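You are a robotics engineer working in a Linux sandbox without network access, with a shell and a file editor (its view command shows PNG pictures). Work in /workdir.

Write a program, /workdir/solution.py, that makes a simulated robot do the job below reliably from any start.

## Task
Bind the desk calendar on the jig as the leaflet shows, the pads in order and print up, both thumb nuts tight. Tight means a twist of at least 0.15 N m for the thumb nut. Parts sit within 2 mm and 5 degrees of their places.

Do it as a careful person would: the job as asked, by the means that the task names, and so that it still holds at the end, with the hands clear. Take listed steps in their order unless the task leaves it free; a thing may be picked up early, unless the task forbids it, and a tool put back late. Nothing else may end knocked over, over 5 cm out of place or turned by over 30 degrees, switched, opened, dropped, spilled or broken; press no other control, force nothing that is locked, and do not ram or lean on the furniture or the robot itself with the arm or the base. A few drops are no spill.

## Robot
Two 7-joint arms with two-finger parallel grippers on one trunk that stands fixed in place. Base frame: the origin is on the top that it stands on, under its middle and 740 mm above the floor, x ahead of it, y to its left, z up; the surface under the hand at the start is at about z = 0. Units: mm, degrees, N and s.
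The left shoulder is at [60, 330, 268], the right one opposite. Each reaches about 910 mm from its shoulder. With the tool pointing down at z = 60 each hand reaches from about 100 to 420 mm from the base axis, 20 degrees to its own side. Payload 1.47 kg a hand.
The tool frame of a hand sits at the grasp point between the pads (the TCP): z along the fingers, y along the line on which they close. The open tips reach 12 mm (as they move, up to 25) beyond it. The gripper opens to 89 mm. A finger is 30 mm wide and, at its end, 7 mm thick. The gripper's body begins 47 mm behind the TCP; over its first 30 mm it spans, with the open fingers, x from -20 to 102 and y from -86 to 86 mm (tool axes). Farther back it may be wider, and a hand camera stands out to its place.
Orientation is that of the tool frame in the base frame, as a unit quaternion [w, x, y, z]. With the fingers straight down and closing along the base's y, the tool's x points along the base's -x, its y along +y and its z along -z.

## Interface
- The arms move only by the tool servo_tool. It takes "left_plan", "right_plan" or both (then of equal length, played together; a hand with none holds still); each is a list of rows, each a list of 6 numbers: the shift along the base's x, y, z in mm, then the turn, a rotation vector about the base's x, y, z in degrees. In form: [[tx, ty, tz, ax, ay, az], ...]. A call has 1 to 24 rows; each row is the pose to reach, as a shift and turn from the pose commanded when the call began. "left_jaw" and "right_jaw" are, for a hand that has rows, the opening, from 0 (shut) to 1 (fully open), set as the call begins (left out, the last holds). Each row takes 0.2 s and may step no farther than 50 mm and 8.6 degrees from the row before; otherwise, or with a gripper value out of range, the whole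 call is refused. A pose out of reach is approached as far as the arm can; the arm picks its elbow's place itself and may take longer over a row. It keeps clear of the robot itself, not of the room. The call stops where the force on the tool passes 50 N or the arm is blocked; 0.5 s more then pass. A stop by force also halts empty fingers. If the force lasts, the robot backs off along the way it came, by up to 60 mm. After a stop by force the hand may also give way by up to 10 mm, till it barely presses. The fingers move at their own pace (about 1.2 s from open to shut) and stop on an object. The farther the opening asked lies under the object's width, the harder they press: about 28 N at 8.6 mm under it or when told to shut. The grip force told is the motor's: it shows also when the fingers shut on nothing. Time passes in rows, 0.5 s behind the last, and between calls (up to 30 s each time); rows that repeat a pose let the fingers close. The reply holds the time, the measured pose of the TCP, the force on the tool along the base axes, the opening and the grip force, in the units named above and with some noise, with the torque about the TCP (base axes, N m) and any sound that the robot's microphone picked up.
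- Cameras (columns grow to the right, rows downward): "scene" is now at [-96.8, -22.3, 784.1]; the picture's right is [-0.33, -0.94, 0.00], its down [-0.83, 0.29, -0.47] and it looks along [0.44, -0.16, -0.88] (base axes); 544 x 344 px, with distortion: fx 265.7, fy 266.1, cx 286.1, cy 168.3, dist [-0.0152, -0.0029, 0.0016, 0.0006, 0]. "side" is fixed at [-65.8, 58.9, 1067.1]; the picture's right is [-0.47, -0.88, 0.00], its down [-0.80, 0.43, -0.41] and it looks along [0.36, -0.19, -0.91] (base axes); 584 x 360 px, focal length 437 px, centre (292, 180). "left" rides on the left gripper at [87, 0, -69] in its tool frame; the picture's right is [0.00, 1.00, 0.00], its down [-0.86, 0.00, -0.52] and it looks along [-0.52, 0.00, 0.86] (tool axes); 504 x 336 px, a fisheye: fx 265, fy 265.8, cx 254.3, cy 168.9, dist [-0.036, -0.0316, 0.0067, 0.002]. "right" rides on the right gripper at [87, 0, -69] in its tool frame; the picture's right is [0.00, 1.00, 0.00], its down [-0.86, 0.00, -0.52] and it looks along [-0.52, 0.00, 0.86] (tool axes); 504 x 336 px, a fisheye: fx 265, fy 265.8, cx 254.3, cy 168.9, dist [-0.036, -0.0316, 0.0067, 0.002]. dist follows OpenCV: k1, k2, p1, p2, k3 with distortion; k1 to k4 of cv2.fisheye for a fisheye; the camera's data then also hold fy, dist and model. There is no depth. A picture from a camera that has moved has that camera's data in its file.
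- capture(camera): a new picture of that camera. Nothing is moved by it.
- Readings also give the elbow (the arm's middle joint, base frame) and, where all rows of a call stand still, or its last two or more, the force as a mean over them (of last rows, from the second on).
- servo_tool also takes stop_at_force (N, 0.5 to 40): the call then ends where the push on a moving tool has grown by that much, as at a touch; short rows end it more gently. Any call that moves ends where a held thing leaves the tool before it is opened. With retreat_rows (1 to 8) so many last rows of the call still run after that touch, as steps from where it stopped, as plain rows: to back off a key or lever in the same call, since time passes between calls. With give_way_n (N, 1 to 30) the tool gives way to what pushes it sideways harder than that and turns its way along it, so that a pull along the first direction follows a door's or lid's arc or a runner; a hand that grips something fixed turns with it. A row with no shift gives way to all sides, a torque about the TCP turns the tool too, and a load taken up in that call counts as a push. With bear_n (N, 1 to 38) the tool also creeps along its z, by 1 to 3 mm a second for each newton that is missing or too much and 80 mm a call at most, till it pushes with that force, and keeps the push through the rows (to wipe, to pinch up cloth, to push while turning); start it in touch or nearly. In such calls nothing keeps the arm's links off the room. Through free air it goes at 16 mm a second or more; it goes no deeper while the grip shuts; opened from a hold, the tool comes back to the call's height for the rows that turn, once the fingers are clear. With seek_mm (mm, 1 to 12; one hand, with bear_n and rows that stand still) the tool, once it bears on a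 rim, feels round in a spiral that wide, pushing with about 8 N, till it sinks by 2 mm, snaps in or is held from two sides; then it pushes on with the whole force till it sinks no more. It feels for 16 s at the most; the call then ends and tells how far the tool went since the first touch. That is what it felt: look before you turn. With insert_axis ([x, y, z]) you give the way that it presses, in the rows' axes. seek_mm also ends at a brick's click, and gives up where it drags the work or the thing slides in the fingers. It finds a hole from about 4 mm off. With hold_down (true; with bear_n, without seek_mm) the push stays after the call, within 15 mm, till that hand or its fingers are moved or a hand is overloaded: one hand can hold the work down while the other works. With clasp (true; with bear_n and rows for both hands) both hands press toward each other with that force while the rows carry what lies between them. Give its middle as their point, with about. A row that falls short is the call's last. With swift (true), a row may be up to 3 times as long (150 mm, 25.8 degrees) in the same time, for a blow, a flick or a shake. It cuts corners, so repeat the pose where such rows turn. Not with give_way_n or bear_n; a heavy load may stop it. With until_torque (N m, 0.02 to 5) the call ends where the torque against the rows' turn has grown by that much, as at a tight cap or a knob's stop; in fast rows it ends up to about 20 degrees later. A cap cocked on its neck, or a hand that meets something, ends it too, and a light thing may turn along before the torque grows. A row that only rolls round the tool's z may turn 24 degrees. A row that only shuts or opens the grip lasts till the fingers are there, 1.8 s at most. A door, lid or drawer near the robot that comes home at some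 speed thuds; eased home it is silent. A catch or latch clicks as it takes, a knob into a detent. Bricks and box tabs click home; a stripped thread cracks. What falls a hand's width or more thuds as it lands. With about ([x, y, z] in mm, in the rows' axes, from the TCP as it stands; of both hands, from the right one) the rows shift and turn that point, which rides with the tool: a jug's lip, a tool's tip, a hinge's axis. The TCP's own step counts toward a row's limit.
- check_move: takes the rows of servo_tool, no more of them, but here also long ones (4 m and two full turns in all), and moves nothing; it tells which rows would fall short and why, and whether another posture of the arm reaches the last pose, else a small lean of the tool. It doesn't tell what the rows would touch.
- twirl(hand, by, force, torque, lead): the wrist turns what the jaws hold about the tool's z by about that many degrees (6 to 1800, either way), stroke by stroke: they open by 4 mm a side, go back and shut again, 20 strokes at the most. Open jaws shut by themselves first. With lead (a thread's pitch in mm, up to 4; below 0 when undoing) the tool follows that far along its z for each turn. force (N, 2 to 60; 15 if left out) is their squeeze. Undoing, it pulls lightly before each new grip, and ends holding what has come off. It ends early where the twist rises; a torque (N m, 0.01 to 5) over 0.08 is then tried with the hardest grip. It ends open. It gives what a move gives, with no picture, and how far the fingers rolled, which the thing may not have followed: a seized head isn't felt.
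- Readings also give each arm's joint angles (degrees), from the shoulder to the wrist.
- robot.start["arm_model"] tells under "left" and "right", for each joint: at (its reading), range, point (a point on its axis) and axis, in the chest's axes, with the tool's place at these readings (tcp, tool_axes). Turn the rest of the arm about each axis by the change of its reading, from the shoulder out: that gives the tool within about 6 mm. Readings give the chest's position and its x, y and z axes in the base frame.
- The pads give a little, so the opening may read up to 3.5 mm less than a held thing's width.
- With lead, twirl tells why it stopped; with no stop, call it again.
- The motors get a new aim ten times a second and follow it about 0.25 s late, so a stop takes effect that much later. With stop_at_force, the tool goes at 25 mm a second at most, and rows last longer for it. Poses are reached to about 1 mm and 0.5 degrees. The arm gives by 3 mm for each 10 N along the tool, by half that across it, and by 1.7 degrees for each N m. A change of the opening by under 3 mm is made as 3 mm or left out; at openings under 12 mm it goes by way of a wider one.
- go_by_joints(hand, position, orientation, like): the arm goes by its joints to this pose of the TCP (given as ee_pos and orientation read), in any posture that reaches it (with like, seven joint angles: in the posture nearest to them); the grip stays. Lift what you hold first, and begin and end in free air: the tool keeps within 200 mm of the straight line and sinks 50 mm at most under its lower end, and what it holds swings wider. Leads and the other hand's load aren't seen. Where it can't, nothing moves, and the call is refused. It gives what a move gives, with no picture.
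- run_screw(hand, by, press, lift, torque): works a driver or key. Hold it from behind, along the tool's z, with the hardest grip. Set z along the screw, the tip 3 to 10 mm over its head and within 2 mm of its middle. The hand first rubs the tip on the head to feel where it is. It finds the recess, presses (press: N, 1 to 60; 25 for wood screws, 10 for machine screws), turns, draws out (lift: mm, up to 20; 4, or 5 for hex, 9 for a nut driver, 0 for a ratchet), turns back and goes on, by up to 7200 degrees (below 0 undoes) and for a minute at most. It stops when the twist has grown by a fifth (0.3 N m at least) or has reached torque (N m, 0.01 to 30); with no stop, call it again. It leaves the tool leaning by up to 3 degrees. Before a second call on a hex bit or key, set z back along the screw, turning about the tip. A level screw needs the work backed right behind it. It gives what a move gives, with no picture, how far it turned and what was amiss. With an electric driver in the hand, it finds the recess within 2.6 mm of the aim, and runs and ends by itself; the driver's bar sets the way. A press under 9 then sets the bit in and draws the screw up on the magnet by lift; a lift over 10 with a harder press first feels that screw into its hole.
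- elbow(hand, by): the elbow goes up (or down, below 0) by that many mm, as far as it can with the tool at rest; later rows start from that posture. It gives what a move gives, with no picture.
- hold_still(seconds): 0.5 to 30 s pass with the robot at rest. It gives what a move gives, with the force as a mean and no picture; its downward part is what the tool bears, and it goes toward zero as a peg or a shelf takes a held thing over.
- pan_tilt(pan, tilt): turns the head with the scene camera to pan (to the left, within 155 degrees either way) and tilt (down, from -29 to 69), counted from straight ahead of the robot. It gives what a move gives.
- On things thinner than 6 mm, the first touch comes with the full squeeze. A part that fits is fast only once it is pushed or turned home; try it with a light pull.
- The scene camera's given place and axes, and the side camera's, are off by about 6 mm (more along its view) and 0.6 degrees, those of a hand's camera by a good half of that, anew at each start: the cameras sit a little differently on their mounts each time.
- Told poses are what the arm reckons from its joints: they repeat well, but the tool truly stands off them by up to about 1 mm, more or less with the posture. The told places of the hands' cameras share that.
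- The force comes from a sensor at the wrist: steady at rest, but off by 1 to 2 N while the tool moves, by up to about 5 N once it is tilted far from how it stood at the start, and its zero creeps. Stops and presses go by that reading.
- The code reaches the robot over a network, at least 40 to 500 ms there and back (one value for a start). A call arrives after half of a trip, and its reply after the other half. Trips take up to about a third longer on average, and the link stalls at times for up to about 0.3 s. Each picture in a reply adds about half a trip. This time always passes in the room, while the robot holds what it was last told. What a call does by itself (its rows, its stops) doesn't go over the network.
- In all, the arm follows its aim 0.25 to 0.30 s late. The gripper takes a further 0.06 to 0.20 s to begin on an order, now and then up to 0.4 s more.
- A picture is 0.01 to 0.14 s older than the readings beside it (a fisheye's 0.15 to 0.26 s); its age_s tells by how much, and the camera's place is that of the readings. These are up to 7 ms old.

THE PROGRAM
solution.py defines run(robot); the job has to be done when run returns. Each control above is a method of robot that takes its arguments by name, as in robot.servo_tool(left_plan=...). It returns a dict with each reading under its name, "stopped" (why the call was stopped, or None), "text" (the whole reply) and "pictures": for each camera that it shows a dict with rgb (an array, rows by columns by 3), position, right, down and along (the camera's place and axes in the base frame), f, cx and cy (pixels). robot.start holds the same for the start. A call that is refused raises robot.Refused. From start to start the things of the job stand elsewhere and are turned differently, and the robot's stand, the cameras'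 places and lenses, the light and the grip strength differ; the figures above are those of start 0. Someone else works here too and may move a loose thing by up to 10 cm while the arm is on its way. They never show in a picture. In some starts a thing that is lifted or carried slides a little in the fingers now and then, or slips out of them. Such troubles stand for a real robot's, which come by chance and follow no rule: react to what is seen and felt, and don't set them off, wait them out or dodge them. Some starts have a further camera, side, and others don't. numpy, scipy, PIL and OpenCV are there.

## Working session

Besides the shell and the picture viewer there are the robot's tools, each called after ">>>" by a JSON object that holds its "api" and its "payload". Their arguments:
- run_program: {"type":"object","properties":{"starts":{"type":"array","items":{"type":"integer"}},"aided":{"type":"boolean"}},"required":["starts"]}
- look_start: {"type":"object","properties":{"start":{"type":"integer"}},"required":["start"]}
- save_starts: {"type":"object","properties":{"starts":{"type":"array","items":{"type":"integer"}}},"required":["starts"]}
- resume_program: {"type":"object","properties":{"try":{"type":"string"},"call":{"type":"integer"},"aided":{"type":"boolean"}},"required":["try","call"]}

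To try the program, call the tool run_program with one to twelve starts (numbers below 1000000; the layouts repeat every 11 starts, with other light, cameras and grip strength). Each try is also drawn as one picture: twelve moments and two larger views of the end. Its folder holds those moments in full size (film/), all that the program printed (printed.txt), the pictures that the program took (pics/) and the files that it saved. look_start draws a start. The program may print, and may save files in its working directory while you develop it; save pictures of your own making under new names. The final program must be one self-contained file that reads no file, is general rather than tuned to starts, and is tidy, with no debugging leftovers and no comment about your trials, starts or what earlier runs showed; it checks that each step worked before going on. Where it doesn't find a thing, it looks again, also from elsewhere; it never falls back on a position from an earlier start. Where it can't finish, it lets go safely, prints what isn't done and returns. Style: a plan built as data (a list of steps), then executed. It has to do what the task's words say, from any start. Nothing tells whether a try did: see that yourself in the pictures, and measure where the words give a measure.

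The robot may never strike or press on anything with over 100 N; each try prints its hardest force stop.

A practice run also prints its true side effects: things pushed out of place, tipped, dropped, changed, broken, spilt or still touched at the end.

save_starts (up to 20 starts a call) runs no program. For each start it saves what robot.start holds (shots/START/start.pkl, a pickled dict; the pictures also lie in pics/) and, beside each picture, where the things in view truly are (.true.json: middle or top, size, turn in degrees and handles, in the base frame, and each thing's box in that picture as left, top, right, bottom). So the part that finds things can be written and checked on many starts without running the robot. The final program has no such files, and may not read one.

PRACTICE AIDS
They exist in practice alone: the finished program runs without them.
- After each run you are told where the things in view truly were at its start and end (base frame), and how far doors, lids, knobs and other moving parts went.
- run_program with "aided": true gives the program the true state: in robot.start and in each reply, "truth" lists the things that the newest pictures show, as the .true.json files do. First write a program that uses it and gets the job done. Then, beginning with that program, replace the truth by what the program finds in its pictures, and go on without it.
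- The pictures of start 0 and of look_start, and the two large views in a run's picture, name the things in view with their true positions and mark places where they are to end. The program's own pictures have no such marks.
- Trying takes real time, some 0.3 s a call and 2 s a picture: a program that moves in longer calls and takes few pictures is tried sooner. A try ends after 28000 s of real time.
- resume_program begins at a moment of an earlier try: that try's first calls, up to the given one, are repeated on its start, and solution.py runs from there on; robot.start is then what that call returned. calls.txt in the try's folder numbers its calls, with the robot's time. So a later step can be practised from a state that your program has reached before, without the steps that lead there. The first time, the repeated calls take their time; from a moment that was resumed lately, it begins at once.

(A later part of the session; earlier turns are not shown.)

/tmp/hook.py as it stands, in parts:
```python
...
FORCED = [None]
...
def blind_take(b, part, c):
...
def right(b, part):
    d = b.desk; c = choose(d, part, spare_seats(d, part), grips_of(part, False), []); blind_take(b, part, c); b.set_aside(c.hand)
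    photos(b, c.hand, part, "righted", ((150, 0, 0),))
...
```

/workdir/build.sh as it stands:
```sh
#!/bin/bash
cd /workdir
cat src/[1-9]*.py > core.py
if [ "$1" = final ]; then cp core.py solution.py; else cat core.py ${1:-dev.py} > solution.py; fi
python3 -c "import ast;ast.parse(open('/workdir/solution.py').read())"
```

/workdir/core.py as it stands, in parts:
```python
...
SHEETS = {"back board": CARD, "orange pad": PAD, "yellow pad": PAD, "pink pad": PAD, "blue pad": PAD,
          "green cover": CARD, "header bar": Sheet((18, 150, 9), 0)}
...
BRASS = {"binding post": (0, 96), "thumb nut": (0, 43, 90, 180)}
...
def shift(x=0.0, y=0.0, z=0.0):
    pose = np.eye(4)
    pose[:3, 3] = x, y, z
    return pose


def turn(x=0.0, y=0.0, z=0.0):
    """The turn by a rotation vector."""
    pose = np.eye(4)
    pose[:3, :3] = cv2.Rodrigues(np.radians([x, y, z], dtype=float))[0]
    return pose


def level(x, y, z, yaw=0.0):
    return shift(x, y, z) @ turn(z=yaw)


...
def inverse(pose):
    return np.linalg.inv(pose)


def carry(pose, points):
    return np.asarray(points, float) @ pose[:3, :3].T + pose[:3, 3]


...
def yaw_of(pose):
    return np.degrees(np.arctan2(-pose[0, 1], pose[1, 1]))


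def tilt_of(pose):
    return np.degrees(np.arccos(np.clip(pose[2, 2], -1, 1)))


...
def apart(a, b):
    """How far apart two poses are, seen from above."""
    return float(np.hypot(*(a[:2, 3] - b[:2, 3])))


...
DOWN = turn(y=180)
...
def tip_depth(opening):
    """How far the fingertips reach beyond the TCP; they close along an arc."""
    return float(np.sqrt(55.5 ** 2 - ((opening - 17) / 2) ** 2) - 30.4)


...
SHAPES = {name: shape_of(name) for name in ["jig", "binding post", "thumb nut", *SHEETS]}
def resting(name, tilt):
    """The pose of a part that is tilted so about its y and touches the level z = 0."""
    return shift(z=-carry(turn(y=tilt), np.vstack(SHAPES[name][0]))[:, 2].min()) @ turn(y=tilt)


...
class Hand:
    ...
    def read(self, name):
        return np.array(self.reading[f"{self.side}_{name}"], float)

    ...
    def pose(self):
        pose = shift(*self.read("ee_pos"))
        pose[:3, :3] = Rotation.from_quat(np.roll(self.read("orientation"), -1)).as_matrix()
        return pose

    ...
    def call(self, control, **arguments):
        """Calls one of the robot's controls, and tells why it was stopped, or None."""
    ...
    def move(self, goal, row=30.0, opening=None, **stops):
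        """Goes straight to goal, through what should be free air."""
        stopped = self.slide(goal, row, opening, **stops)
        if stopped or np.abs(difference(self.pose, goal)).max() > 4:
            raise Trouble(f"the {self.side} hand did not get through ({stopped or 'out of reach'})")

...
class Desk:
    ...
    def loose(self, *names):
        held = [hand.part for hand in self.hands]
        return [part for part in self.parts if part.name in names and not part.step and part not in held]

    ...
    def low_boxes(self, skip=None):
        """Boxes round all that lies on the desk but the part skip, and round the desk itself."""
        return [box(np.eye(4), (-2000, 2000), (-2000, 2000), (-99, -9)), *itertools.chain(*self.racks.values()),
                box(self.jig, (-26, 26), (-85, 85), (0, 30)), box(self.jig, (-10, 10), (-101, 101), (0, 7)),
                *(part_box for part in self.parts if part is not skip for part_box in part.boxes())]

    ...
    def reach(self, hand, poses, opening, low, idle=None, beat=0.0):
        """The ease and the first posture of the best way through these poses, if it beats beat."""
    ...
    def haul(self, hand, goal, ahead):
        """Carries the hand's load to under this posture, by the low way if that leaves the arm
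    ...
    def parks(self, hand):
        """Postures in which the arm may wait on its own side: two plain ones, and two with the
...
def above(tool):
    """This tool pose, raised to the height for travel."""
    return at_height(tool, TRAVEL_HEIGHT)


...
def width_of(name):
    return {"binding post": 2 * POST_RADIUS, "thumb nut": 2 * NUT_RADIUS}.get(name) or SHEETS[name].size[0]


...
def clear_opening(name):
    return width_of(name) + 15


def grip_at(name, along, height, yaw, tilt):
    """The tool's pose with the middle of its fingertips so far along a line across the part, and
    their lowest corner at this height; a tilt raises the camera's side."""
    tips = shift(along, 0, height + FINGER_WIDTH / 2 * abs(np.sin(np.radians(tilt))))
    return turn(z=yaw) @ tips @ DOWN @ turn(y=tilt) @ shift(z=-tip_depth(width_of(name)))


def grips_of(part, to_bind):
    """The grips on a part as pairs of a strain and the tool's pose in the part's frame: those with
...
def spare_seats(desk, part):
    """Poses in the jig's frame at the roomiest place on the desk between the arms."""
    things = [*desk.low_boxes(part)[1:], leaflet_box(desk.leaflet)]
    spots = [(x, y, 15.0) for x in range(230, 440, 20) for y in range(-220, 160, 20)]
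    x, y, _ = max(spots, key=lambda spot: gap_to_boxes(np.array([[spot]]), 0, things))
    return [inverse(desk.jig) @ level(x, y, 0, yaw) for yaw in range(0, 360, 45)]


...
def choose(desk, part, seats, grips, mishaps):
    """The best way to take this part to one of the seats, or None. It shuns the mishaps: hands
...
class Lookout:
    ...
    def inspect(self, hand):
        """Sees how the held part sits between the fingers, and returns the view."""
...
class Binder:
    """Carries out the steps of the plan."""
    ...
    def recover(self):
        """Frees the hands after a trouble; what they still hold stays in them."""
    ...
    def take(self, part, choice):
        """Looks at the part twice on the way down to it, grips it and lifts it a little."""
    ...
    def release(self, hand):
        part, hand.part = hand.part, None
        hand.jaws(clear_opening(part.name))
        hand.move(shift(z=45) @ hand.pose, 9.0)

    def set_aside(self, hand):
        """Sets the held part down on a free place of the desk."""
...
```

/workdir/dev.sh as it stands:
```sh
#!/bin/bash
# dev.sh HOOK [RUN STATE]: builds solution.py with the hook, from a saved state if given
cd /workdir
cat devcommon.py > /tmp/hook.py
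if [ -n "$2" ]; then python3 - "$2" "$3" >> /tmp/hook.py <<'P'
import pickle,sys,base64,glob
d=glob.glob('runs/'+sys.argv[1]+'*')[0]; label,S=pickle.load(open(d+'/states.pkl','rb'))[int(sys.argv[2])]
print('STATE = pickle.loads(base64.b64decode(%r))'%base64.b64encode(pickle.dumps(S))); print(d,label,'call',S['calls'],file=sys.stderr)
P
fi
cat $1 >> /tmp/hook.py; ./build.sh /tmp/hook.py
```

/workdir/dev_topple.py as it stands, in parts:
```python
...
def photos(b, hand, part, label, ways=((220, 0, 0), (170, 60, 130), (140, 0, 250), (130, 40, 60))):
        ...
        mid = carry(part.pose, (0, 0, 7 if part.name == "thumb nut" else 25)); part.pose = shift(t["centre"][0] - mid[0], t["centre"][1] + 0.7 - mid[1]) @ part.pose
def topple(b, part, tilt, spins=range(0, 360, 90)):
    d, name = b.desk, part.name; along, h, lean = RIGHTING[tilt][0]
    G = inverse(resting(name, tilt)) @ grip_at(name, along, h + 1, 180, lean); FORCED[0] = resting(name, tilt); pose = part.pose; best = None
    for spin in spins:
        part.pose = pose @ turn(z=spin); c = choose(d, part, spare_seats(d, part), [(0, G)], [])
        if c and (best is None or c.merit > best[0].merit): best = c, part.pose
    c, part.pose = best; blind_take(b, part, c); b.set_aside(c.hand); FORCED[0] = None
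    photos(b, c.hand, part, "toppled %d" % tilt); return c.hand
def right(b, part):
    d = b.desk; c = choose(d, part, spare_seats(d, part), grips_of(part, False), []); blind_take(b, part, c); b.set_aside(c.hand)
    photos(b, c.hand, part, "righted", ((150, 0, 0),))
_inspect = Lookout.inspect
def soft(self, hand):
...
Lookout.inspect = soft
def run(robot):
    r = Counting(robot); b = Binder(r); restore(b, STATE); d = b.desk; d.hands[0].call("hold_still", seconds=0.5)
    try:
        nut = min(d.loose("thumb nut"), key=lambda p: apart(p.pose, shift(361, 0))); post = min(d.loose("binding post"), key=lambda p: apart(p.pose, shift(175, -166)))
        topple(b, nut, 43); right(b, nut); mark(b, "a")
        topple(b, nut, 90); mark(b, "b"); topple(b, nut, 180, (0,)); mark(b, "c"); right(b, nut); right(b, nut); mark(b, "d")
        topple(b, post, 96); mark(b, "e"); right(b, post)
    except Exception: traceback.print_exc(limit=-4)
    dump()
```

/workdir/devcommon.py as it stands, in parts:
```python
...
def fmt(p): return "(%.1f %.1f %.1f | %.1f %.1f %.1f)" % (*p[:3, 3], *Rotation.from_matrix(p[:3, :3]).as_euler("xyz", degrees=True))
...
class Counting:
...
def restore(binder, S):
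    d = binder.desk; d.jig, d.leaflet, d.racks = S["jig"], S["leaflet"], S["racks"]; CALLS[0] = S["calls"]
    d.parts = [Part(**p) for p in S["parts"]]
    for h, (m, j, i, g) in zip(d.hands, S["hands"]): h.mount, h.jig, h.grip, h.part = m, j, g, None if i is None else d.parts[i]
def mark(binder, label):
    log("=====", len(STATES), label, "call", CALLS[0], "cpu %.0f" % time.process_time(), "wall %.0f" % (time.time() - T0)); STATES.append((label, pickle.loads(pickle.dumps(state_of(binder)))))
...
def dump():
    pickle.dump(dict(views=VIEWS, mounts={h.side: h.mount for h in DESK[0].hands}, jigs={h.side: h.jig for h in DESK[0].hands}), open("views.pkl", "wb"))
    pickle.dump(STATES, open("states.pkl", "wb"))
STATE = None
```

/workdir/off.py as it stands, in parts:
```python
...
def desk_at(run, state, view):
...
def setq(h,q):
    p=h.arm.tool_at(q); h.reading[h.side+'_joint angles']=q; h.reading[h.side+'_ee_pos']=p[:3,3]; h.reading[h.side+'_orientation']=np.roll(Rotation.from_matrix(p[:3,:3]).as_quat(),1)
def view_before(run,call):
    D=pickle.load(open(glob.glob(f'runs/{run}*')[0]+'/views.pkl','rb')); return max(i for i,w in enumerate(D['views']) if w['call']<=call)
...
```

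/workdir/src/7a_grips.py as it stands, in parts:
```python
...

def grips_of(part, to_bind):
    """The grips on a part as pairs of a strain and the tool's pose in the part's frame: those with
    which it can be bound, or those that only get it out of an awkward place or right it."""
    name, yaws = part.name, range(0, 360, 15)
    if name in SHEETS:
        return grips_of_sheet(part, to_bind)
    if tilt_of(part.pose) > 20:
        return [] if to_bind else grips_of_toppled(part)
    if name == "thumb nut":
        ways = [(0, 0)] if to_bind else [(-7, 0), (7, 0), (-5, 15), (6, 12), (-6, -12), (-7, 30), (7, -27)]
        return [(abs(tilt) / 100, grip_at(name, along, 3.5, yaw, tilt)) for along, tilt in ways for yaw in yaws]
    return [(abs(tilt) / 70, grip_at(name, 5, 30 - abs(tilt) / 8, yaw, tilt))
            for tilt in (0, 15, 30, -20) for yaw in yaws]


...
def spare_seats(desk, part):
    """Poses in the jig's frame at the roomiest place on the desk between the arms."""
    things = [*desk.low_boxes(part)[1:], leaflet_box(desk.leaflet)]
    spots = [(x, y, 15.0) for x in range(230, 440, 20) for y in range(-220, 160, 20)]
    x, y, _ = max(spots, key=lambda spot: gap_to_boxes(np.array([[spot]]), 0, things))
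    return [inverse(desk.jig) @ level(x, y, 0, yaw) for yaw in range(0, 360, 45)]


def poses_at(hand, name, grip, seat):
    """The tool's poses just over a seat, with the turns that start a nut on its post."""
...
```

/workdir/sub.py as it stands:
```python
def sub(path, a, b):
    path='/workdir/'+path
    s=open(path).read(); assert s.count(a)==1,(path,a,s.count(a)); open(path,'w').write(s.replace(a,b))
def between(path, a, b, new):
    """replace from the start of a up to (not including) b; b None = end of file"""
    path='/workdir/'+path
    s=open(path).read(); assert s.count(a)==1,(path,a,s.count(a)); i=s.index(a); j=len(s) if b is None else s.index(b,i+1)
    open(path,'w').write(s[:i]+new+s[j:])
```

```bash
cd /workdir && python3 - <<'E'
s=open('dev_topple.py').read()
i=s.index('def topple('); j=s.index('_inspect = Lookout')
s=s[:i]+'''def drop(b, part, lean, tilt, h, x, y, yaws=(60, 75, 45, 90, 225, 315, 300, 135, 0, 180), along=0):
    """takes the part with this lean, and lets it go with the tool at that tilt, its lowest point h high"""
    d, name = b.desk, part.name
    if name in SHEETS: grips = grips_of(part, True)
    else: grips = [(0, grip_at(name, 0, 3.5 if name == "thumb nut" else 30, yaw, lean)) for yaw in range(0, 360, 30)]
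    c = choose(d, part, spare_seats(d, part), grips, []); b.take(part, c); hand = c.hand
    for yaw in yaws:
        tool = level(x, y, 0, yaw + 180) @ DOWN @ turn(y=tilt); p = tool @ inverse(hand.grip)
        tool = shift(x - p[0, 3], y - p[1, 3], h - carry(p, np.vstack(SHAPES[name][0]))[:, 2].min()) @ tool
        e, q = d.reach(hand, [above(tool), shift(z=8) @ tool], clear_opening(name), d.low_boxes(part), beat=0.3)
        if q is not None: break
    else: print("no way for", name); b.set_aside(hand); return hand
    d.haul(hand, q, [shift(z=8) @ tool]); b.eyes.inspect(hand); hand.move(tool, 10.0); part.pose = hand.pose @ inverse(hand.grip); b.release(hand)
    print("dropped", name, "yaw", yaw, fmt(part.pose)); part.pose = level(x, y, 0, yaw_of(part.pose)); photos(b, hand, part, name); mark(b, "dropped " + name); return hand
'''+s[j:]
s=s[:s.index('def run(robot):')]
open('dev_drop.py','w').write(s)
open('/tmp/s1.py','w').write(s+'''def run(robot):
    r = Counting(robot); b = Binder(r); restore(b, STATE); d = b.desk; d.hands[0].call("hold_still", seconds=0.5)
    near = lambda name, x, y: min(d.loose(name), key=lambda p: apart(p.pose, shift(x, y)))
    A, B, P = near("thumb nut", 361, 0), near("thumb nut", 240, -261), near("binding post", 175, -166)
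    for args in ((A, -12, 110, 55, 400, 40), (B, 0, 45, 3, 330, -10), (P, -20, 50, 10, 290, 70),
                 (near("green cover", 0, 0), 0, 0, 30, 450, 135, (0, 180)), (near("orange pad", 0, 0), 0, 0, 30, 330, 150, (70, 250))):
        try: drop(b, *args)
        except Exception: traceback.print_exc(limit=-3); break
    dump()
''')
E
./dev.sh /tmp/s1.py 018_start114 0
```

```text
runs/018_start114 ('bind', 'binding post', 0) call 78
```

>>> {"api": "resume_program", "payload": {"try": "018_start114", "call": 78, "aided": true}}

```text
start 114: the program ran to its end; ended at 184 s after 21 calls; force stops 0; side effects: none; picture: runs/020_start114/film.png
truly, at the start (base frame, mm): back board middle [298.0, -391.0, 19.0], turned -94.0 degrees; orange pad middle [347.0, 245.0, 20.0], turned -91.0 degrees; yellow pad middle [391.0, -397.0, 20.0], turned -94.0 degrees; pink pad middle [533.0, 240.0, 20.0], turned -91.0 degrees; blue pad middle [205.0, -385.0, 20.0], turned -94.0 degrees; green cover middle [440.0, 243.0, 19.0], turned -91.0 degrees; walnut header bar middle [181.0, -8.0, 5.0], turned 124.0 degrees; binding post middle [543.0, -396.0, 25.0], turned -10.0 degrees; binding post middle [175.0, -166.0, 25.0], turned 111.0 degrees; thumb nut middle [361.0, -1.0, 7.0], turned -62.0 degrees; thumb nut middle [240.0, -261.0, 7.0], turned -103.0 degrees; leaflet middle [595.0, -114.0, 133.0], turned -91.0 degrees; pad board middle [298.0, -391.0, 9.0], turned -94.0 degrees; pocket notebook middle [597.0, -580.0, 6.0], turned -86.0 degrees; pad board middle [440.0, 243.0, 9.0], turned -91.0 degrees; scented candle middle [610.0, 267.0, 600.0], turned -80.0 degrees
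truly, at the end (base frame, mm): back board middle [298.0, -391.0, 19.0], turned -94.0 degrees; orange pad middle [347.0, 245.0, 20.0], turned -91.0 degrees; yellow pad middle [391.0, -397.0, 20.0], turned -94.0 degrees; pink pad middle [533.0, 240.0, 20.0], turned -91.0 degrees; blue pad middle [205.0, -385.0, 20.0], turned -94.0 degrees; green cover middle [440.0, 243.0, 19.0], turned -91.0 degrees; walnut header bar middle [181.0, -8.0, 5.0], turned 124.0 degrees; binding post middle [543.0, -396.0, 25.0], turned -10.0 degrees; binding post middle [175.0, -166.0, 25.0], turned 111.0 degrees; thumb nut middle [372.0, 21.0, 7.0], turned -62.0 degrees; thumb nut middle [240.0, -261.0, 7.0], turned -103.0 degrees; pad board middle [440.0, 243.0, 9.0], turned -91.0 degrees; leaflet middle [595.0, -114.0, 133.0], turned -91.0 degrees; pad board middle [298.0, -391.0, 9.0], turned -94.0 degrees; pocket notebook middle [597.0, -580.0, 6.0], turned -86.0 degrees
no way for thumb nut
Traceback (most recent call last):
  File "solution.py", line 1830, in run
    try: drop(b, *args)
         ~~~~^^^^^^^^^^
  File "solution.py", line 1810, in drop
    c = choose(d, part, spare_seats(d, part), grips, []); b.take(part, c); hand = c.hand
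                                                          ~~~~~~^^^^^^^^^
  File "solution.py", line 1595, in take
    desk, hand, name = self.desk, choice.hand, part.name
                                  ^^^^^^^^^^^
AttributeError: 'NoneType' object has no attribute 'hand'
```

```bash
cd /workdir && cat > t19.py <<'E'
from off import *
np.set_printoptions(suppress=True,linewidth=200)
d,D=desk_at('018_start114',0,view_before('018_start114',78))
near = lambda name, x, y: min(d.loose(name), key=lambda p: apart(p.pose, shift(x, y)))
A=near('thumb nut',361,0); P=near('binding post',175,-166); hand=d.hands[0]; setq(d.hands[1],d.parks(d.hands[1])[0])
for part,lean,tilt,h,x,y in ((A,-12,110,55,400,40),(A,-25,100,60,400,40),(A,-25,100,90,400,40),(A,-12,76,8,400,40),(A,0,45,3,330,-10),(P,-20,50,10,290,70)):
    name=part.name; grip=grip_at(name,0,3.5 if name=='thumb nut' else 30,0,lean); out=[]
    for yaw in range(0,360,15):
        tool = level(x, y, 0, yaw + 180) @ DOWN @ turn(y=tilt); p = tool @ inverse(grip)
        tool = shift(x - p[0, 3], y - p[1, 3], h - carry(p, np.vstack(SHAPES[name][0]))[:, 2].min()) @ tool
        e, q = d.reach(hand, [above(tool), shift(z=8) @ tool], clear_opening(name), d.low_boxes(part), beat=0.1)
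        if q is not None: out.append((yaw,round(float(e),2)))
    print(name,lean,tilt,h,out)
E
python3 t19.py
```

```text
thumb nut -12 110 55 []
thumb nut -25 100 60 []
thumb nut -25 100 90 [(30, 0.21), (330, 0.11)]
thumb nut -12 76 8 [(30, 0.39), (75, 0.51), (90, 0.69), (240, 0.38), (255, 0.16)]
thumb nut 0 45 3 [(0, 0.73), (15, 1.0), (30, 1.0), (45, 0.98), (60, 0.95), (75, 0.91), (90, 0.9), (105, 0.7), (120, 0.71), (135, 0.25), (150, 0.65), (165, 0.9), (180, 0.86), (195, 0.95), (210, 0.96), (225, 1.0), (240, 1.0), (255, 0.98), (270, 0.71), (285, 0.47), (330, 0.4), (345, 0.84)]
binding post -20 50 10 [(45, 0.78), (60, 0.75), (75, 0.84), (90, 0.84), (105, 0.62), (120, 0.8), (135, 0.43), (150, 0.48), (165, 0.73), (180, 0.55), (195, 0.7), (210, 0.77), (225, 0.64), (240, 0.52), (255, 0.59), (270, 0.52)]
```

```bash
cd /workdir && python3 - <<'E'
s=open('dev_drop.py').read()
s=s.replace('beat=0.3)\n        if q is not None: break','beat=0.15)\n        if q is not None: break').replace('grip_at(name, 0, 3.5 if name == "thumb nut" else 30, yaw, lean)) for yaw in range(0, 360, 30)]','grip_at(name, a, 3.5 if name == "thumb nut" else 30, yaw, lean)) for yaw in range(0, 360, 15) for a in (0, 7, -7)]').replace('grips = [(0, grip_at','grips = [(abs(a) / 50, grip_at')
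open('dev_drop.py','w').write(s)
open('/tmp/s1.py','w').write(s+'''def run(robot):
    r = Counting(robot); b = Binder(r); restore(b, STATE); d = b.desk; d.hands[0].call("hold_still", seconds=0.5)
    near = lambda name, x, y: min(d.loose(name), key=lambda p: apart(p.pose, shift(x, y)))
    A, B, P = near("thumb nut", 361, 0), near("thumb nut", 240, -261), near("binding post", 175, -166)
    for args in ((A, -25, 100, 90, 400, 40, (30, 35, 25, 330)), (P, -20, 50, 10, 290, 70), (B, 0, 45, 3, 310, -20, (225, 240, 30, 15, 90, 135, 180, 300)),
                 (near("green cover", 0, 0), 0, 0, 30, 450, 135, (0, 180)), (near("orange pad", 0, 0), 0, 0, 30, 330, 150, (70, 250))):
        try: drop(b, *args)
        except Exception: traceback.print_exc(limit=-2); b.recover()
    dump()
''')
E
./dev.sh /tmp/s1.py 018_start114 0
```

```text
runs/018_start114 ('bind', 'binding post', 0) call 78
```

>>> {"api": "resume_program", "payload": {"try": "018_start114", "call": 78, "aided": true}}

```text
start 114: the program ran to its end; ended at 352 s after 119 calls; force stops 0; side effects: none; picture: runs/021_start114/film.png
truly, at the start (base frame, mm): back board middle [298.0, -391.0, 19.0], turned -94.0 degrees; orange pad middle [347.0, 245.0, 20.0], turned -91.0 degrees; yellow pad middle [391.0, -397.0, 20.0], turned -94.0 degrees; pink pad middle [533.0, 240.0, 20.0], turned -91.0 degrees; blue pad middle [205.0, -385.0, 20.0], turned -94.0 degrees; green cover middle [440.0, 243.0, 19.0], turned -91.0 degrees; walnut header bar middle [181.0, -8.0, 5.0], turned 124.0 degrees; binding post middle [543.0, -396.0, 25.0], turned -10.0 degrees; binding post middle [175.0, -166.0, 25.0], turned 111.0 degrees; thumb nut middle [361.0, -1.0, 7.0], turned -62.0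 degrees; thumb nut middle [240.0, -261.0, 7.0], turned -103.0 degrees; leaflet middle [595.0, -114.0, 133.0], turned -91.0 degrees; pad board middle [298.0, -391.0, 9.0], turned -94.0 degrees; pocket notebook middle [597.0, -580.0, 6.0], turned -86.0 degrees; pad board middle [440.0, 243.0, 9.0], turned -91.0 degrees; scented candle middle [610.0, 267.0, 600.0], turned -80.0 degrees
truly, at the end (base frame, mm): back board middle [298.0, -391.0, 19.0], turned -94.0 degrees; orange pad middle [330.0, 150.0, 15.0], turned 70.0 degrees; yellow pad middle [391.0, -397.0, 20.0], turned -94.0 degrees; pink pad middle [533.0, 240.0, 20.0], turned -91.0 degrees; blue pad middle [205.0, -385.0, 20.0], turned -94.0 degrees; green cover middle [456.0, 134.0, 7.0], turned 0.0 degrees; walnut header bar middle [181.0, -8.0, 5.0], turned 124.0 degrees; binding post middle [543.0, -396.0, 25.0], turned -10.0 degrees; binding post middle [277.0, 33.0, 5.0], turned 144.0 degrees; thumb nut middle [375.0, 22.0, 7.0], turned -61.0 degrees; thumb nut middle [240.0, -261.0, 7.0], turned -103.0 degrees; pad board middle [440.0, 243.0, 9.0], turned -91.0 degrees; pad board middle [298.0, -391.0, 9.0], turned -94.0 degrees; leaflet middle [595.0, -114.0, 133.0], turned -91.0 degrees; pocket notebook middle [597.0, -580.0, 6.0], turned -86.0 degrees; twine ball middle [627.0, 390.0, 37.0], turned -86.0 degrees
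no way for thumb nut
   the thumb nut is not to be seen between the fingers
dropped binding post yaw 60 (289.8 70.2 18.7 | -64.2 -41.1 132.8)
binding post views 8 11 mine (290.0 70.0 0.0 | 0.0 0.0 79.1) truth {'centre': [277.0, 33.0, 5.0], 'size': [14.0, 14.0, 50.0], 'yaw': 144.0, 'tilt': 95, 'foot_top_z': [-4.0, 14.0]}
Traceback (most recent call last):
  File "solution.py", line 1810, in drop
    c = choose(d, part, spare_seats(d, part), grips, []); b.take(part, c); hand = c.hand
                                                          ~~~~~~^^^^^^^^^
  File "solution.py", line 1595, in take
    desk, hand, name = self.desk, choice.hand, part.name
                                  ^^^^^^^^^^^
AttributeError: 'NoneType' object has no attribute 'hand'
dropped green cover yaw 0 (449.0 135.6 42.9 | -9.8 0.4 90.4)
green cover views 16 19 mine (450.0 135.0 0.0 | 0.0 0.0 90.5) truth {'centre': [456.0, 134.0, 7.0], 'size': [150.0, 56.0, 3.0], 'yaw': 0.0, 'tilt': 10, 'foot_top_z': [0.0, 13.0]}
dropped orange pad yaw 70 (329.8 150.1 29.6 | 0.1 0.9 160.3)
orange pad views 24 27 mine (330.0 150.0 0.0 | 0.0 0.0 160.3) truth {'centre': [330.0, 150.0, 15.0], 'size': [150.0, 56.0, 6.0], 'yaw': 70.0, 'tilt': 8, 'foot_top_z': [0.0, 29.0]}
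```

```bash
cd /workdir && python3 vw.py 021_start114 1.5 - 8 10 11 16 18 25 && python3 - <<'E'
s=open('dev_drop.py').read()
s=s.replace('0, 180), along=0):','0, 180), custom=None, rest=None):')
s=s.replace('''    c = choose(d, part, spare_seats(d, part), grips, []); b.take(part, c); hand = c.hand
''','''    FORCED[0] = resting(name, tilt_of(part.pose)) if custom else None
    c = choose(d, part, spare_seats(d, part), custom or grips, []); FORCED[0] = None; (blind_take(b, part, c) if custom else b.take(part, c)); hand = c.hand
''')
s=s.replace('''        e, q = d.reach(hand, [above(tool), shift(z=8)''','''        tool = shift(z=max(0, 1 - carry(tool, [(15, 0, 25), (-15, 0, 25)])[:, 2].min())) @ tool
        e, q = d.reach(hand, [above(tool), shift(z=8)''')
s=s.replace('''part.pose = level(x, y, 0, yaw_of(part.pose)); photos''','''part.pose = level(x, y, 0, yaw_of(part.pose)) if rest is None else level(x, y, 0, np.degrees(np.arctan2(part.pose[1, 2], part.pose[0, 2]))) @ resting(name, rest); photos''')
s+='''def right(b, part):
    d = b.desk; c = choose(d, part, spare_seats(d, part), grips_of(part, False), []); blind_take(b, part, c); b.set_aside(c.hand)
    photos(b, c.hand, part, "righted", ((150, 0, 0), (130, 40, 160)))
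'''
open('dev_drop.py','w').write(s)
open('/tmp/s1.py','w').write(s+'''def run(robot):
    r = Counting(robot); b = Binder(r); restore(b, STATE); d = b.desk; d.hands[0].call("hold_still", seconds=0.5)
    near = lambda name, x, y: min(d.loose(name), key=lambda p: apart(p.pose, shift(x, y)))
    A = near("thumb nut", 361, 0); name = A.name; ALL = [90, 75, 30, 240, 255] + list(range(0, 360, 15))
    try:
        drop(b, A, 0, 45, 1, 370, 20, (30, 15, 225, 45, 60, 315, 300), rest=43); right(b, A)
        drop(b, A, -12, 76, 1, 390, 30, ALL, rest=90)
        drop(b, A, 0, 76, 1, 390, 30, ALL, custom=[(0, inverse(resting(name, 90)) @ grip_at(name, 4, 0.5, 0, -14))], rest=180)
        right(b, A); right(b, A)
    except Exception: traceback.print_exc(limit=-2)
    dump()
''')
from sub import *
sub('src/7a_grips.py','''for yaw in range(0, 360, 45)]


def poses_at''','''for yaw in range(0, 360, 15 if toppled(part) else 45)]


def poses_at''')
sub('src/7a_grips.py','''    if tilt_of(part.pose) > 20:
        return [] if''','''    if toppled(part):
        return [] if''')
sub('src/7a_grips.py','''def grips_of(part, to_bind):''','''def toppled(part):
    return part.name in BRASS and tilt_of(part.pose) > 20


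def grips_of(part, to_bind):''')
E
./dev.sh /tmp/s1.py 018_start114 0
```

```text
runs/018_start114 ('bind', 'binding post', 0) call 78
```

View /tmp/m.png

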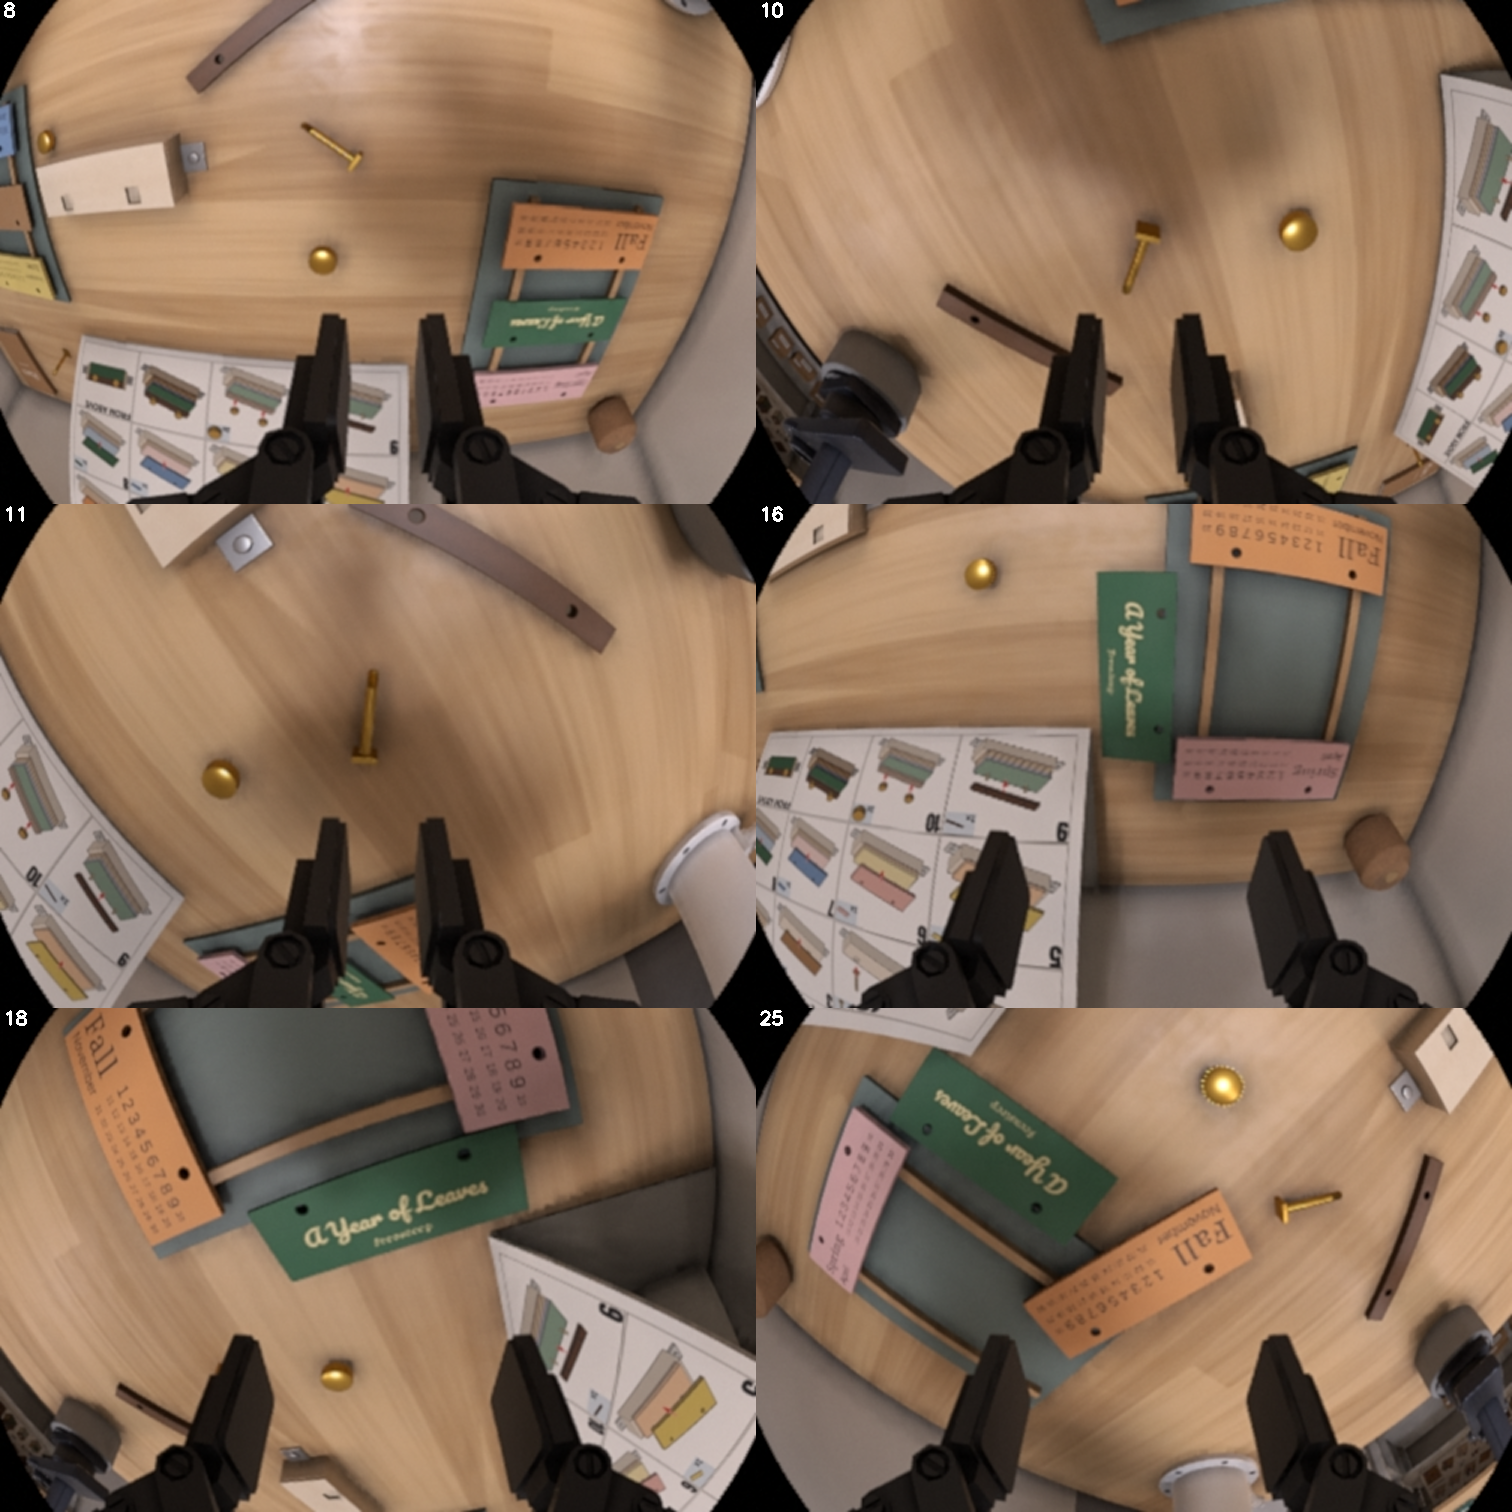

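>>> {"api": "resume_program", "payload": {"try": "018_start114", "call": 78, "aided": true}}

```text
start 114: the program ran to its end; ended at 287 s after 78 calls; force stops 0; side effects: calendar nut0 is still touched; picture: runs/022_start114/film.png
truly, at the start (base frame, mm): back board middle [298.0, -391.0, 19.0], turned -94.0 degrees; orange pad middle [347.0, 245.0, 20.0], turned -91.0 degrees; yellow pad middle [391.0, -397.0, 20.0], turned -94.0 degrees; pink pad middle [533.0, 240.0, 20.0], turned -91.0 degrees; blue pad middle [205.0, -385.0, 20.0], turned -94.0 degrees; green cover middle [440.0, 243.0, 19.0], turned -91.0 degrees; walnut header bar middle [181.0, -8.0, 5.0], turned 124.0 degrees; binding post middle [543.0, -396.0, 25.0], turned -10.0 degrees; binding post middle [175.0, -166.0, 25.0], turned 111.0 degrees; thumb nut middle [361.0, -1.0, 7.0], turned -62.0 degrees; thumb nut middle [240.0, -261.0, 7.0], turned -103.0 degrees; leaflet middle [595.0, -114.0, 133.0], turned -91.0 degrees; pad board middle [298.0, -391.0, 9.0], turned -94.0 degrees; pocket notebook middle [597.0, -580.0, 6.0], turned -86.0 degrees; pad board middle [440.0, 243.0, 9.0], turned -91.0 degrees; scented candle middle [610.0, 267.0, 600.0], turned -80.0 degrees
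truly, at the end (base frame, mm): back board middle [298.0, -391.0, 19.0], turned -94.0 degrees; orange pad middle [347.0, 245.0, 20.0], turned -91.0 degrees; yellow pad middle [391.0, -397.0, 20.0], turned -94.0 degrees; pink pad middle [533.0, 240.0, 20.0], turned -91.0 degrees; blue pad middle [205.0, -385.0, 20.0], turned -94.0 degrees; green cover middle [440.0, 243.0, 19.0], turned -91.0 degrees; walnut header bar middle [181.0, -8.0, 5.0], turned 124.0 degrees; binding post middle [543.0, -396.0, 25.0], turned -10.0 degrees; binding post middle [175.0, -166.0, 25.0], turned 111.0 degrees; thumb nut middle [393.0, 20.0, 19.0], turned 179.0 degrees; thumb nut middle [240.0, -261.0, 7.0], turned -103.0 degrees; leaflet middle [595.0, -114.0, 133.0], turned -91.0 degrees; pad board middle [440.0, 243.0, 9.0], turned -91.0 degrees; pad board middle [298.0, -391.0, 9.0], turned -94.0 degrees; pocket notebook middle [597.0, -580.0, 6.0], turned -86.0 degrees
dropped thumb nut yaw 30 (370.5 20.4 10.3 | 0.1 45.3 -150.2)
thumb nut views 4 7 mine (370.0 20.0 3.4 | 0.0 43.0 -150.4) truth {'centre': [371.0, 21.0, 7.0], 'size': [23.0, 23.0, 14.0], 'yaw': 145.0, 'tilt': 0, 'foot_top_z': [0.0, 14.0]}
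  closed 22.7 [ 0.  -0.6  0.4]
   the thumb nut is not to be seen between the fingers
righted views 12 13 mine (370.2 20.0 0.0 | 0.0 0.0 0.0) truth {'centre': [378.0, 20.0, 7.0], 'size': [23.0, 23.0, 14.0], 'yaw': -65.0, 'tilt': 0, 'foot_top_z': [0.0, 14.0]}
Traceback (most recent call last):
  File "solution.py", line 1823, in drop
    d.haul(hand, q, [shift(z=8) @ tool]); b.eyes.inspect(hand); hand.move(tool, 10.0); part.pose = hand.pose @ inverse(hand.grip); b.release(hand)
                                                                ~~~~~~~~~^^^^^^^^^^^^
  File "solution.py", line 843, in move
    raise Trouble(f"the {self.side} hand did not get through ({stopped or 'out of reach'})")
<run_path>.Trouble: the left hand did not get through (out of reach)
```

```bash
cd /workdir && tail -22 runs/022_start114/log.txt | cut -c1-330
```

```text
140 261s go_by l   -> (372.8 17.9 149.3 | -0.0 -12.1 29.9) F [-0.2, -0.4, 0.1] M [0.07, -0.05, 0.01] o 37.5 
141 hold_still {'seconds': 0.5} view 14
142 capture {'camera': 'left'} view 14
    seen thumb nut (376.8 19.2 0.0 | 0.0 0.0 0.0) grain 0.83 sup 1.00
143 264s servo l (6, [-0.7, -1.5, -83.1, -0.0, 0.1, -0.1]) {'left_jaw': 0.42471910112359545} -> (372.9 16.8 66.1 | 0.1 -12.0 30.1) F [-0.5, -0.4, 0.2] M [0.06, -0.08, 0.0] o 37.5 
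144 capture {'camera': 'left'} view 15
    seen thumb nut (376.3 18.8 -0.3 | 0.0 0.0 0.0) grain 0.57 sup 1.00
145 265s servo l (3, [-1.1, -0.6, -10.3, -0.1, -0.0, -0.1])  -> (371.0 16.1 56.2 | 0.1 -12.0 30.1) F [-0.5, -0.4, 0.2] M [0.06, -0.08, 0.01] o 37.5 
146 266s servo l (2, [0.8, 0.1, -0.4, -0.1, -0.0, -0.1])  -> (372.4 16.2 56.3 | -0.4 -11.7 29.6) F [-0.4, -0.2, 0.8] M [0.03, -0.05, 0.01] o 37.5 
147 268s servo l (2, [-0.6, 0.0, -0.5, 0.5, -0.1, 0.5])  -> (371.6 16.5 55.2 | -0.0 -12.1 30.1) F [-0.2, -0.2, 0.3] M [0.04, -0.04, 0.0] o 37.5 
148 270s servo l (8, [0.2, -0.3, -24.4, -0.0, 0.1, -0.1]) {'stop_at_force': 6.0} -> (372.0 16.2 30.9 | -0.0 -12.1 30.1) F [-0.1, 0.1, 0.0] M [-0.01, -0.03, 0.0] o 37.5 
149 272s servo l (5, [0.0, 0.0, 0.0, 0.0, 0.0, 0.0]) {'left_jaw': 0.1550561797752809} -> (371.9 16.2 30.9 | -0.0 -12.1 30.1) F [-0.3, -0.1, 0.0] M [0.0, -0.06, 0.0] o 22.7 
150 274s servo l (6, [0.0, 0.0, 25.0, 0.0, 0.0, 0.0])  -> (372.4 15.7 56.2 | -0.0 -12.1 30.1) F [-0.1, -0.2, -0.5] M [0.04, -0.03, 0.0] o 22.7 
151 capture {'camera': 'left'} view 16
    fit inspect thumb nut (376.3 18.0 24.9 | 0.2 -0.1 0.0) d [-0.5  -0.33 -0.17  0.19 -0.15 -0.  ] shown 0.57 sup 1.00 open 0.00 miss 0.23
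152 276s servo l (2, [0.0, 0.0, 8.8, 0.0, 0.0, 0.0])  -> (372.1 15.9 64.6 | -0.0 -12.1 30.1) F [-0.4, -0.3, 0.0] M [0.04, -0.06, 0.0] o 22.7 
153 281s servo l (23, [50.4, 6.2, 5.4, 6.4, -55.8, 124.5])  -> (422.4 22.1 70.7 | -45.4 -8.7 171.5) F [-0.6, 0.1, 0.3] M [-0.08, -0.1, -0.05] o 22.7 
154 285s servo l (18, [-32.4, -23.3, -15.7, 21.5, -90.1, 49.9])  -> (390.0 -1.2 54.6 | 0.5 76.0 -89.5) F [-1.3, 0.5, 0.8] M [-0.17, -0.09, -0.16] o 22.7 
155 capture {'camera': 'left'} view 17
    fit inspect thumb nut (389.8 30.0 48.9 | -85.2 60.0 -175.8) d [-0.18  0.04 -0.13 -0.3   0.    0.12] shown 0.56 sup 1.00 open 0.00 miss 0.25
156 287s servo l (5, [-0.0, 0.0, -33.0, 0.0, 0.1, -0.0])  -> (392.7 -3.3 28.8 | 0.3 73.1 -90.3) F [-6.2, 9.6, 22.3] M [-1.92, 0.15, -0.68] o 22.7 
!!! TROUBLE the left hand did not get through (out of reach)
```

View /workdir/runs/022_start114/film.png

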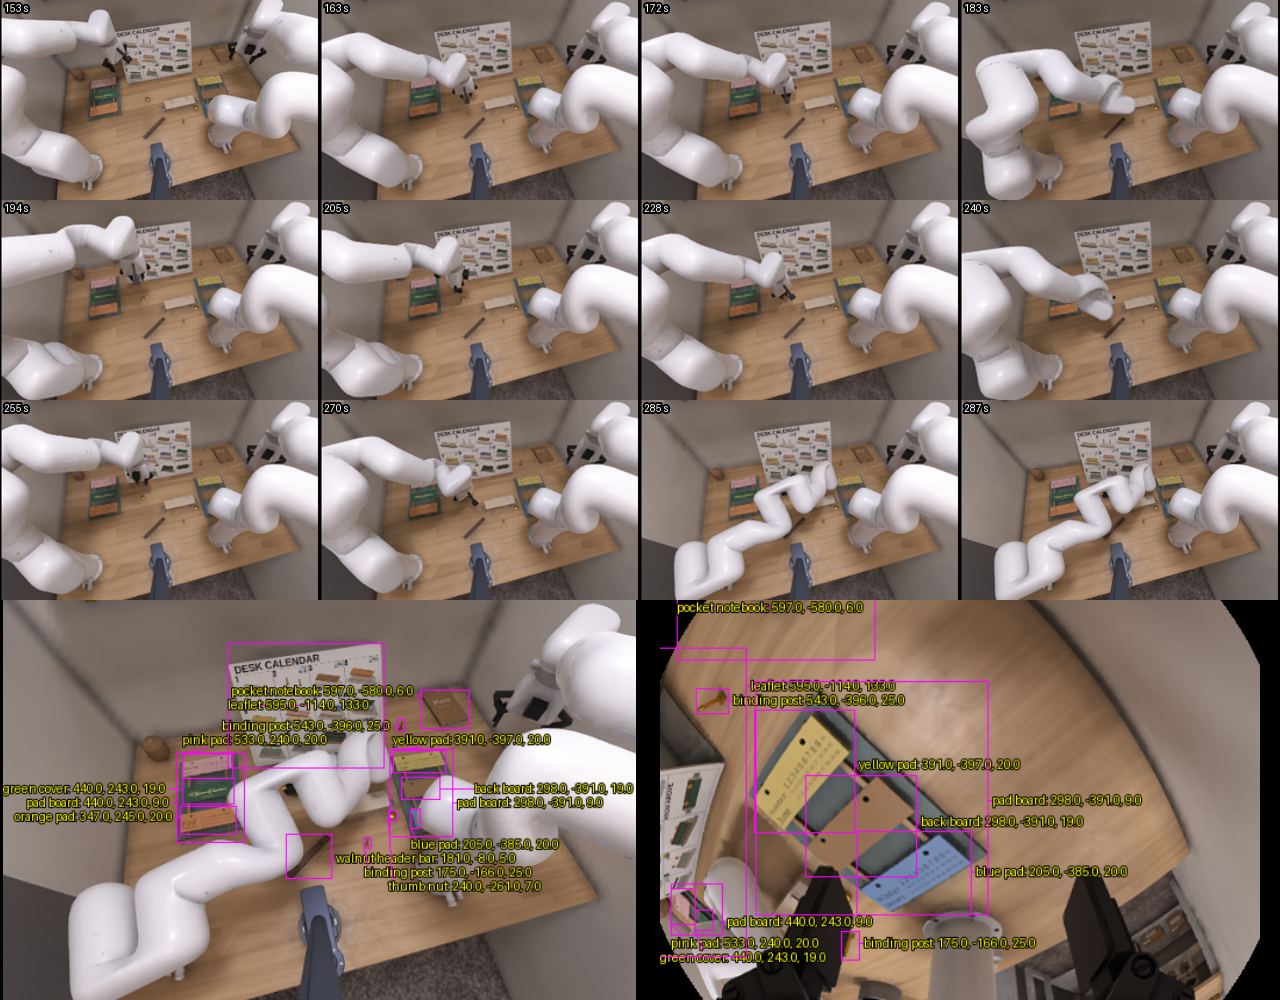

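```bash
cd /workdir && cat > t17.py <<'E'
from t1 import *
for name,th,line,leans in (('thumb nut',43,(6,14),(0,)),('thumb nut',90,(6,14),(0,-10,-20)),('thumb nut',180,(6,14),(-10,-14,-20)),('binding post',96,(3,41),(-20,-25,-30))):
    for lean in leans:
        best=None; L=np.c_[np.zeros((17,2)),np.linspace(*line,17)]; th2=max(0,th+lean-62)
        for along in np.arange(-45,25,0.5):
            for h in np.arange(0,10,0.5):
                g=inverse(resting(name,th))@grip_at(name,along,h,180,lean); td=tip_depth(width_of(name))
                C=[(15,0,td),(-15,0,td)]; low=carry(resting(name,th2)@g,C)[:,2].min()
                if low<(-2 if th==180 else 0.5) or name[0]=='b' and carry(g,C)[:,2].min()<6: continue
                p=carry(inverse(g),L); m=np.minimum(15-np.abs(p[:,0]),td-p[:,2]); s=np.clip(m,-1,6).mean()
                if best is None or s>best[0]+1e-6: best=(s,along,h,low,m.min(),m.max(),th2)
        print(name,th,lean,'score %.1f along %.1f h %.1f low %.1f margin %.1f..%.1f residual %.0f'%best)
E
python3 t17.py
```

```text
thumb nut 43 0 score 5.4 along -15.5 h 4.0 low 0.8 margin 3.6..9.0 residual 0
thumb nut 90 0 score 5.8 along -16.5 h 5.0 low 0.7 margin 4.5..6.4 residual 28
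thumb nut 90 -10 score 5.8 along -15.5 h 1.5 low 0.8 margin 4.4..6.9 residual 18
thumb nut 90 -20 score 4.4 along -14.5 h 0.0 low 0.9 margin 3.0..5.7 residual 8
thumb nut 180 -10 score 1.6 along 0.0 h 0.0 low -1.6 margin -2.6..5.3 residual 108
thumb nut 180 -14 score 0.9 along 0.5 h 0.0 low -1.8 margin -3.4..4.4 residual 104
thumb nut 180 -20 score 0.1 along 0.5 h 0.0 low -1.7 margin -4.6..2.9 residual 98
binding post 96 -20 score 0.0 along -20.5 h 0.0 low 8.5 margin -4.8..2.6 residual 14
binding post 96 -25 score -0.2 along -20.5 h 0.0 low 8.3 margin -6.8..2.4 residual 9
binding post 96 -30 score -0.4 along -20.0 h 0.0 low 7.2 margin -9.0..2.6 residual 4
```

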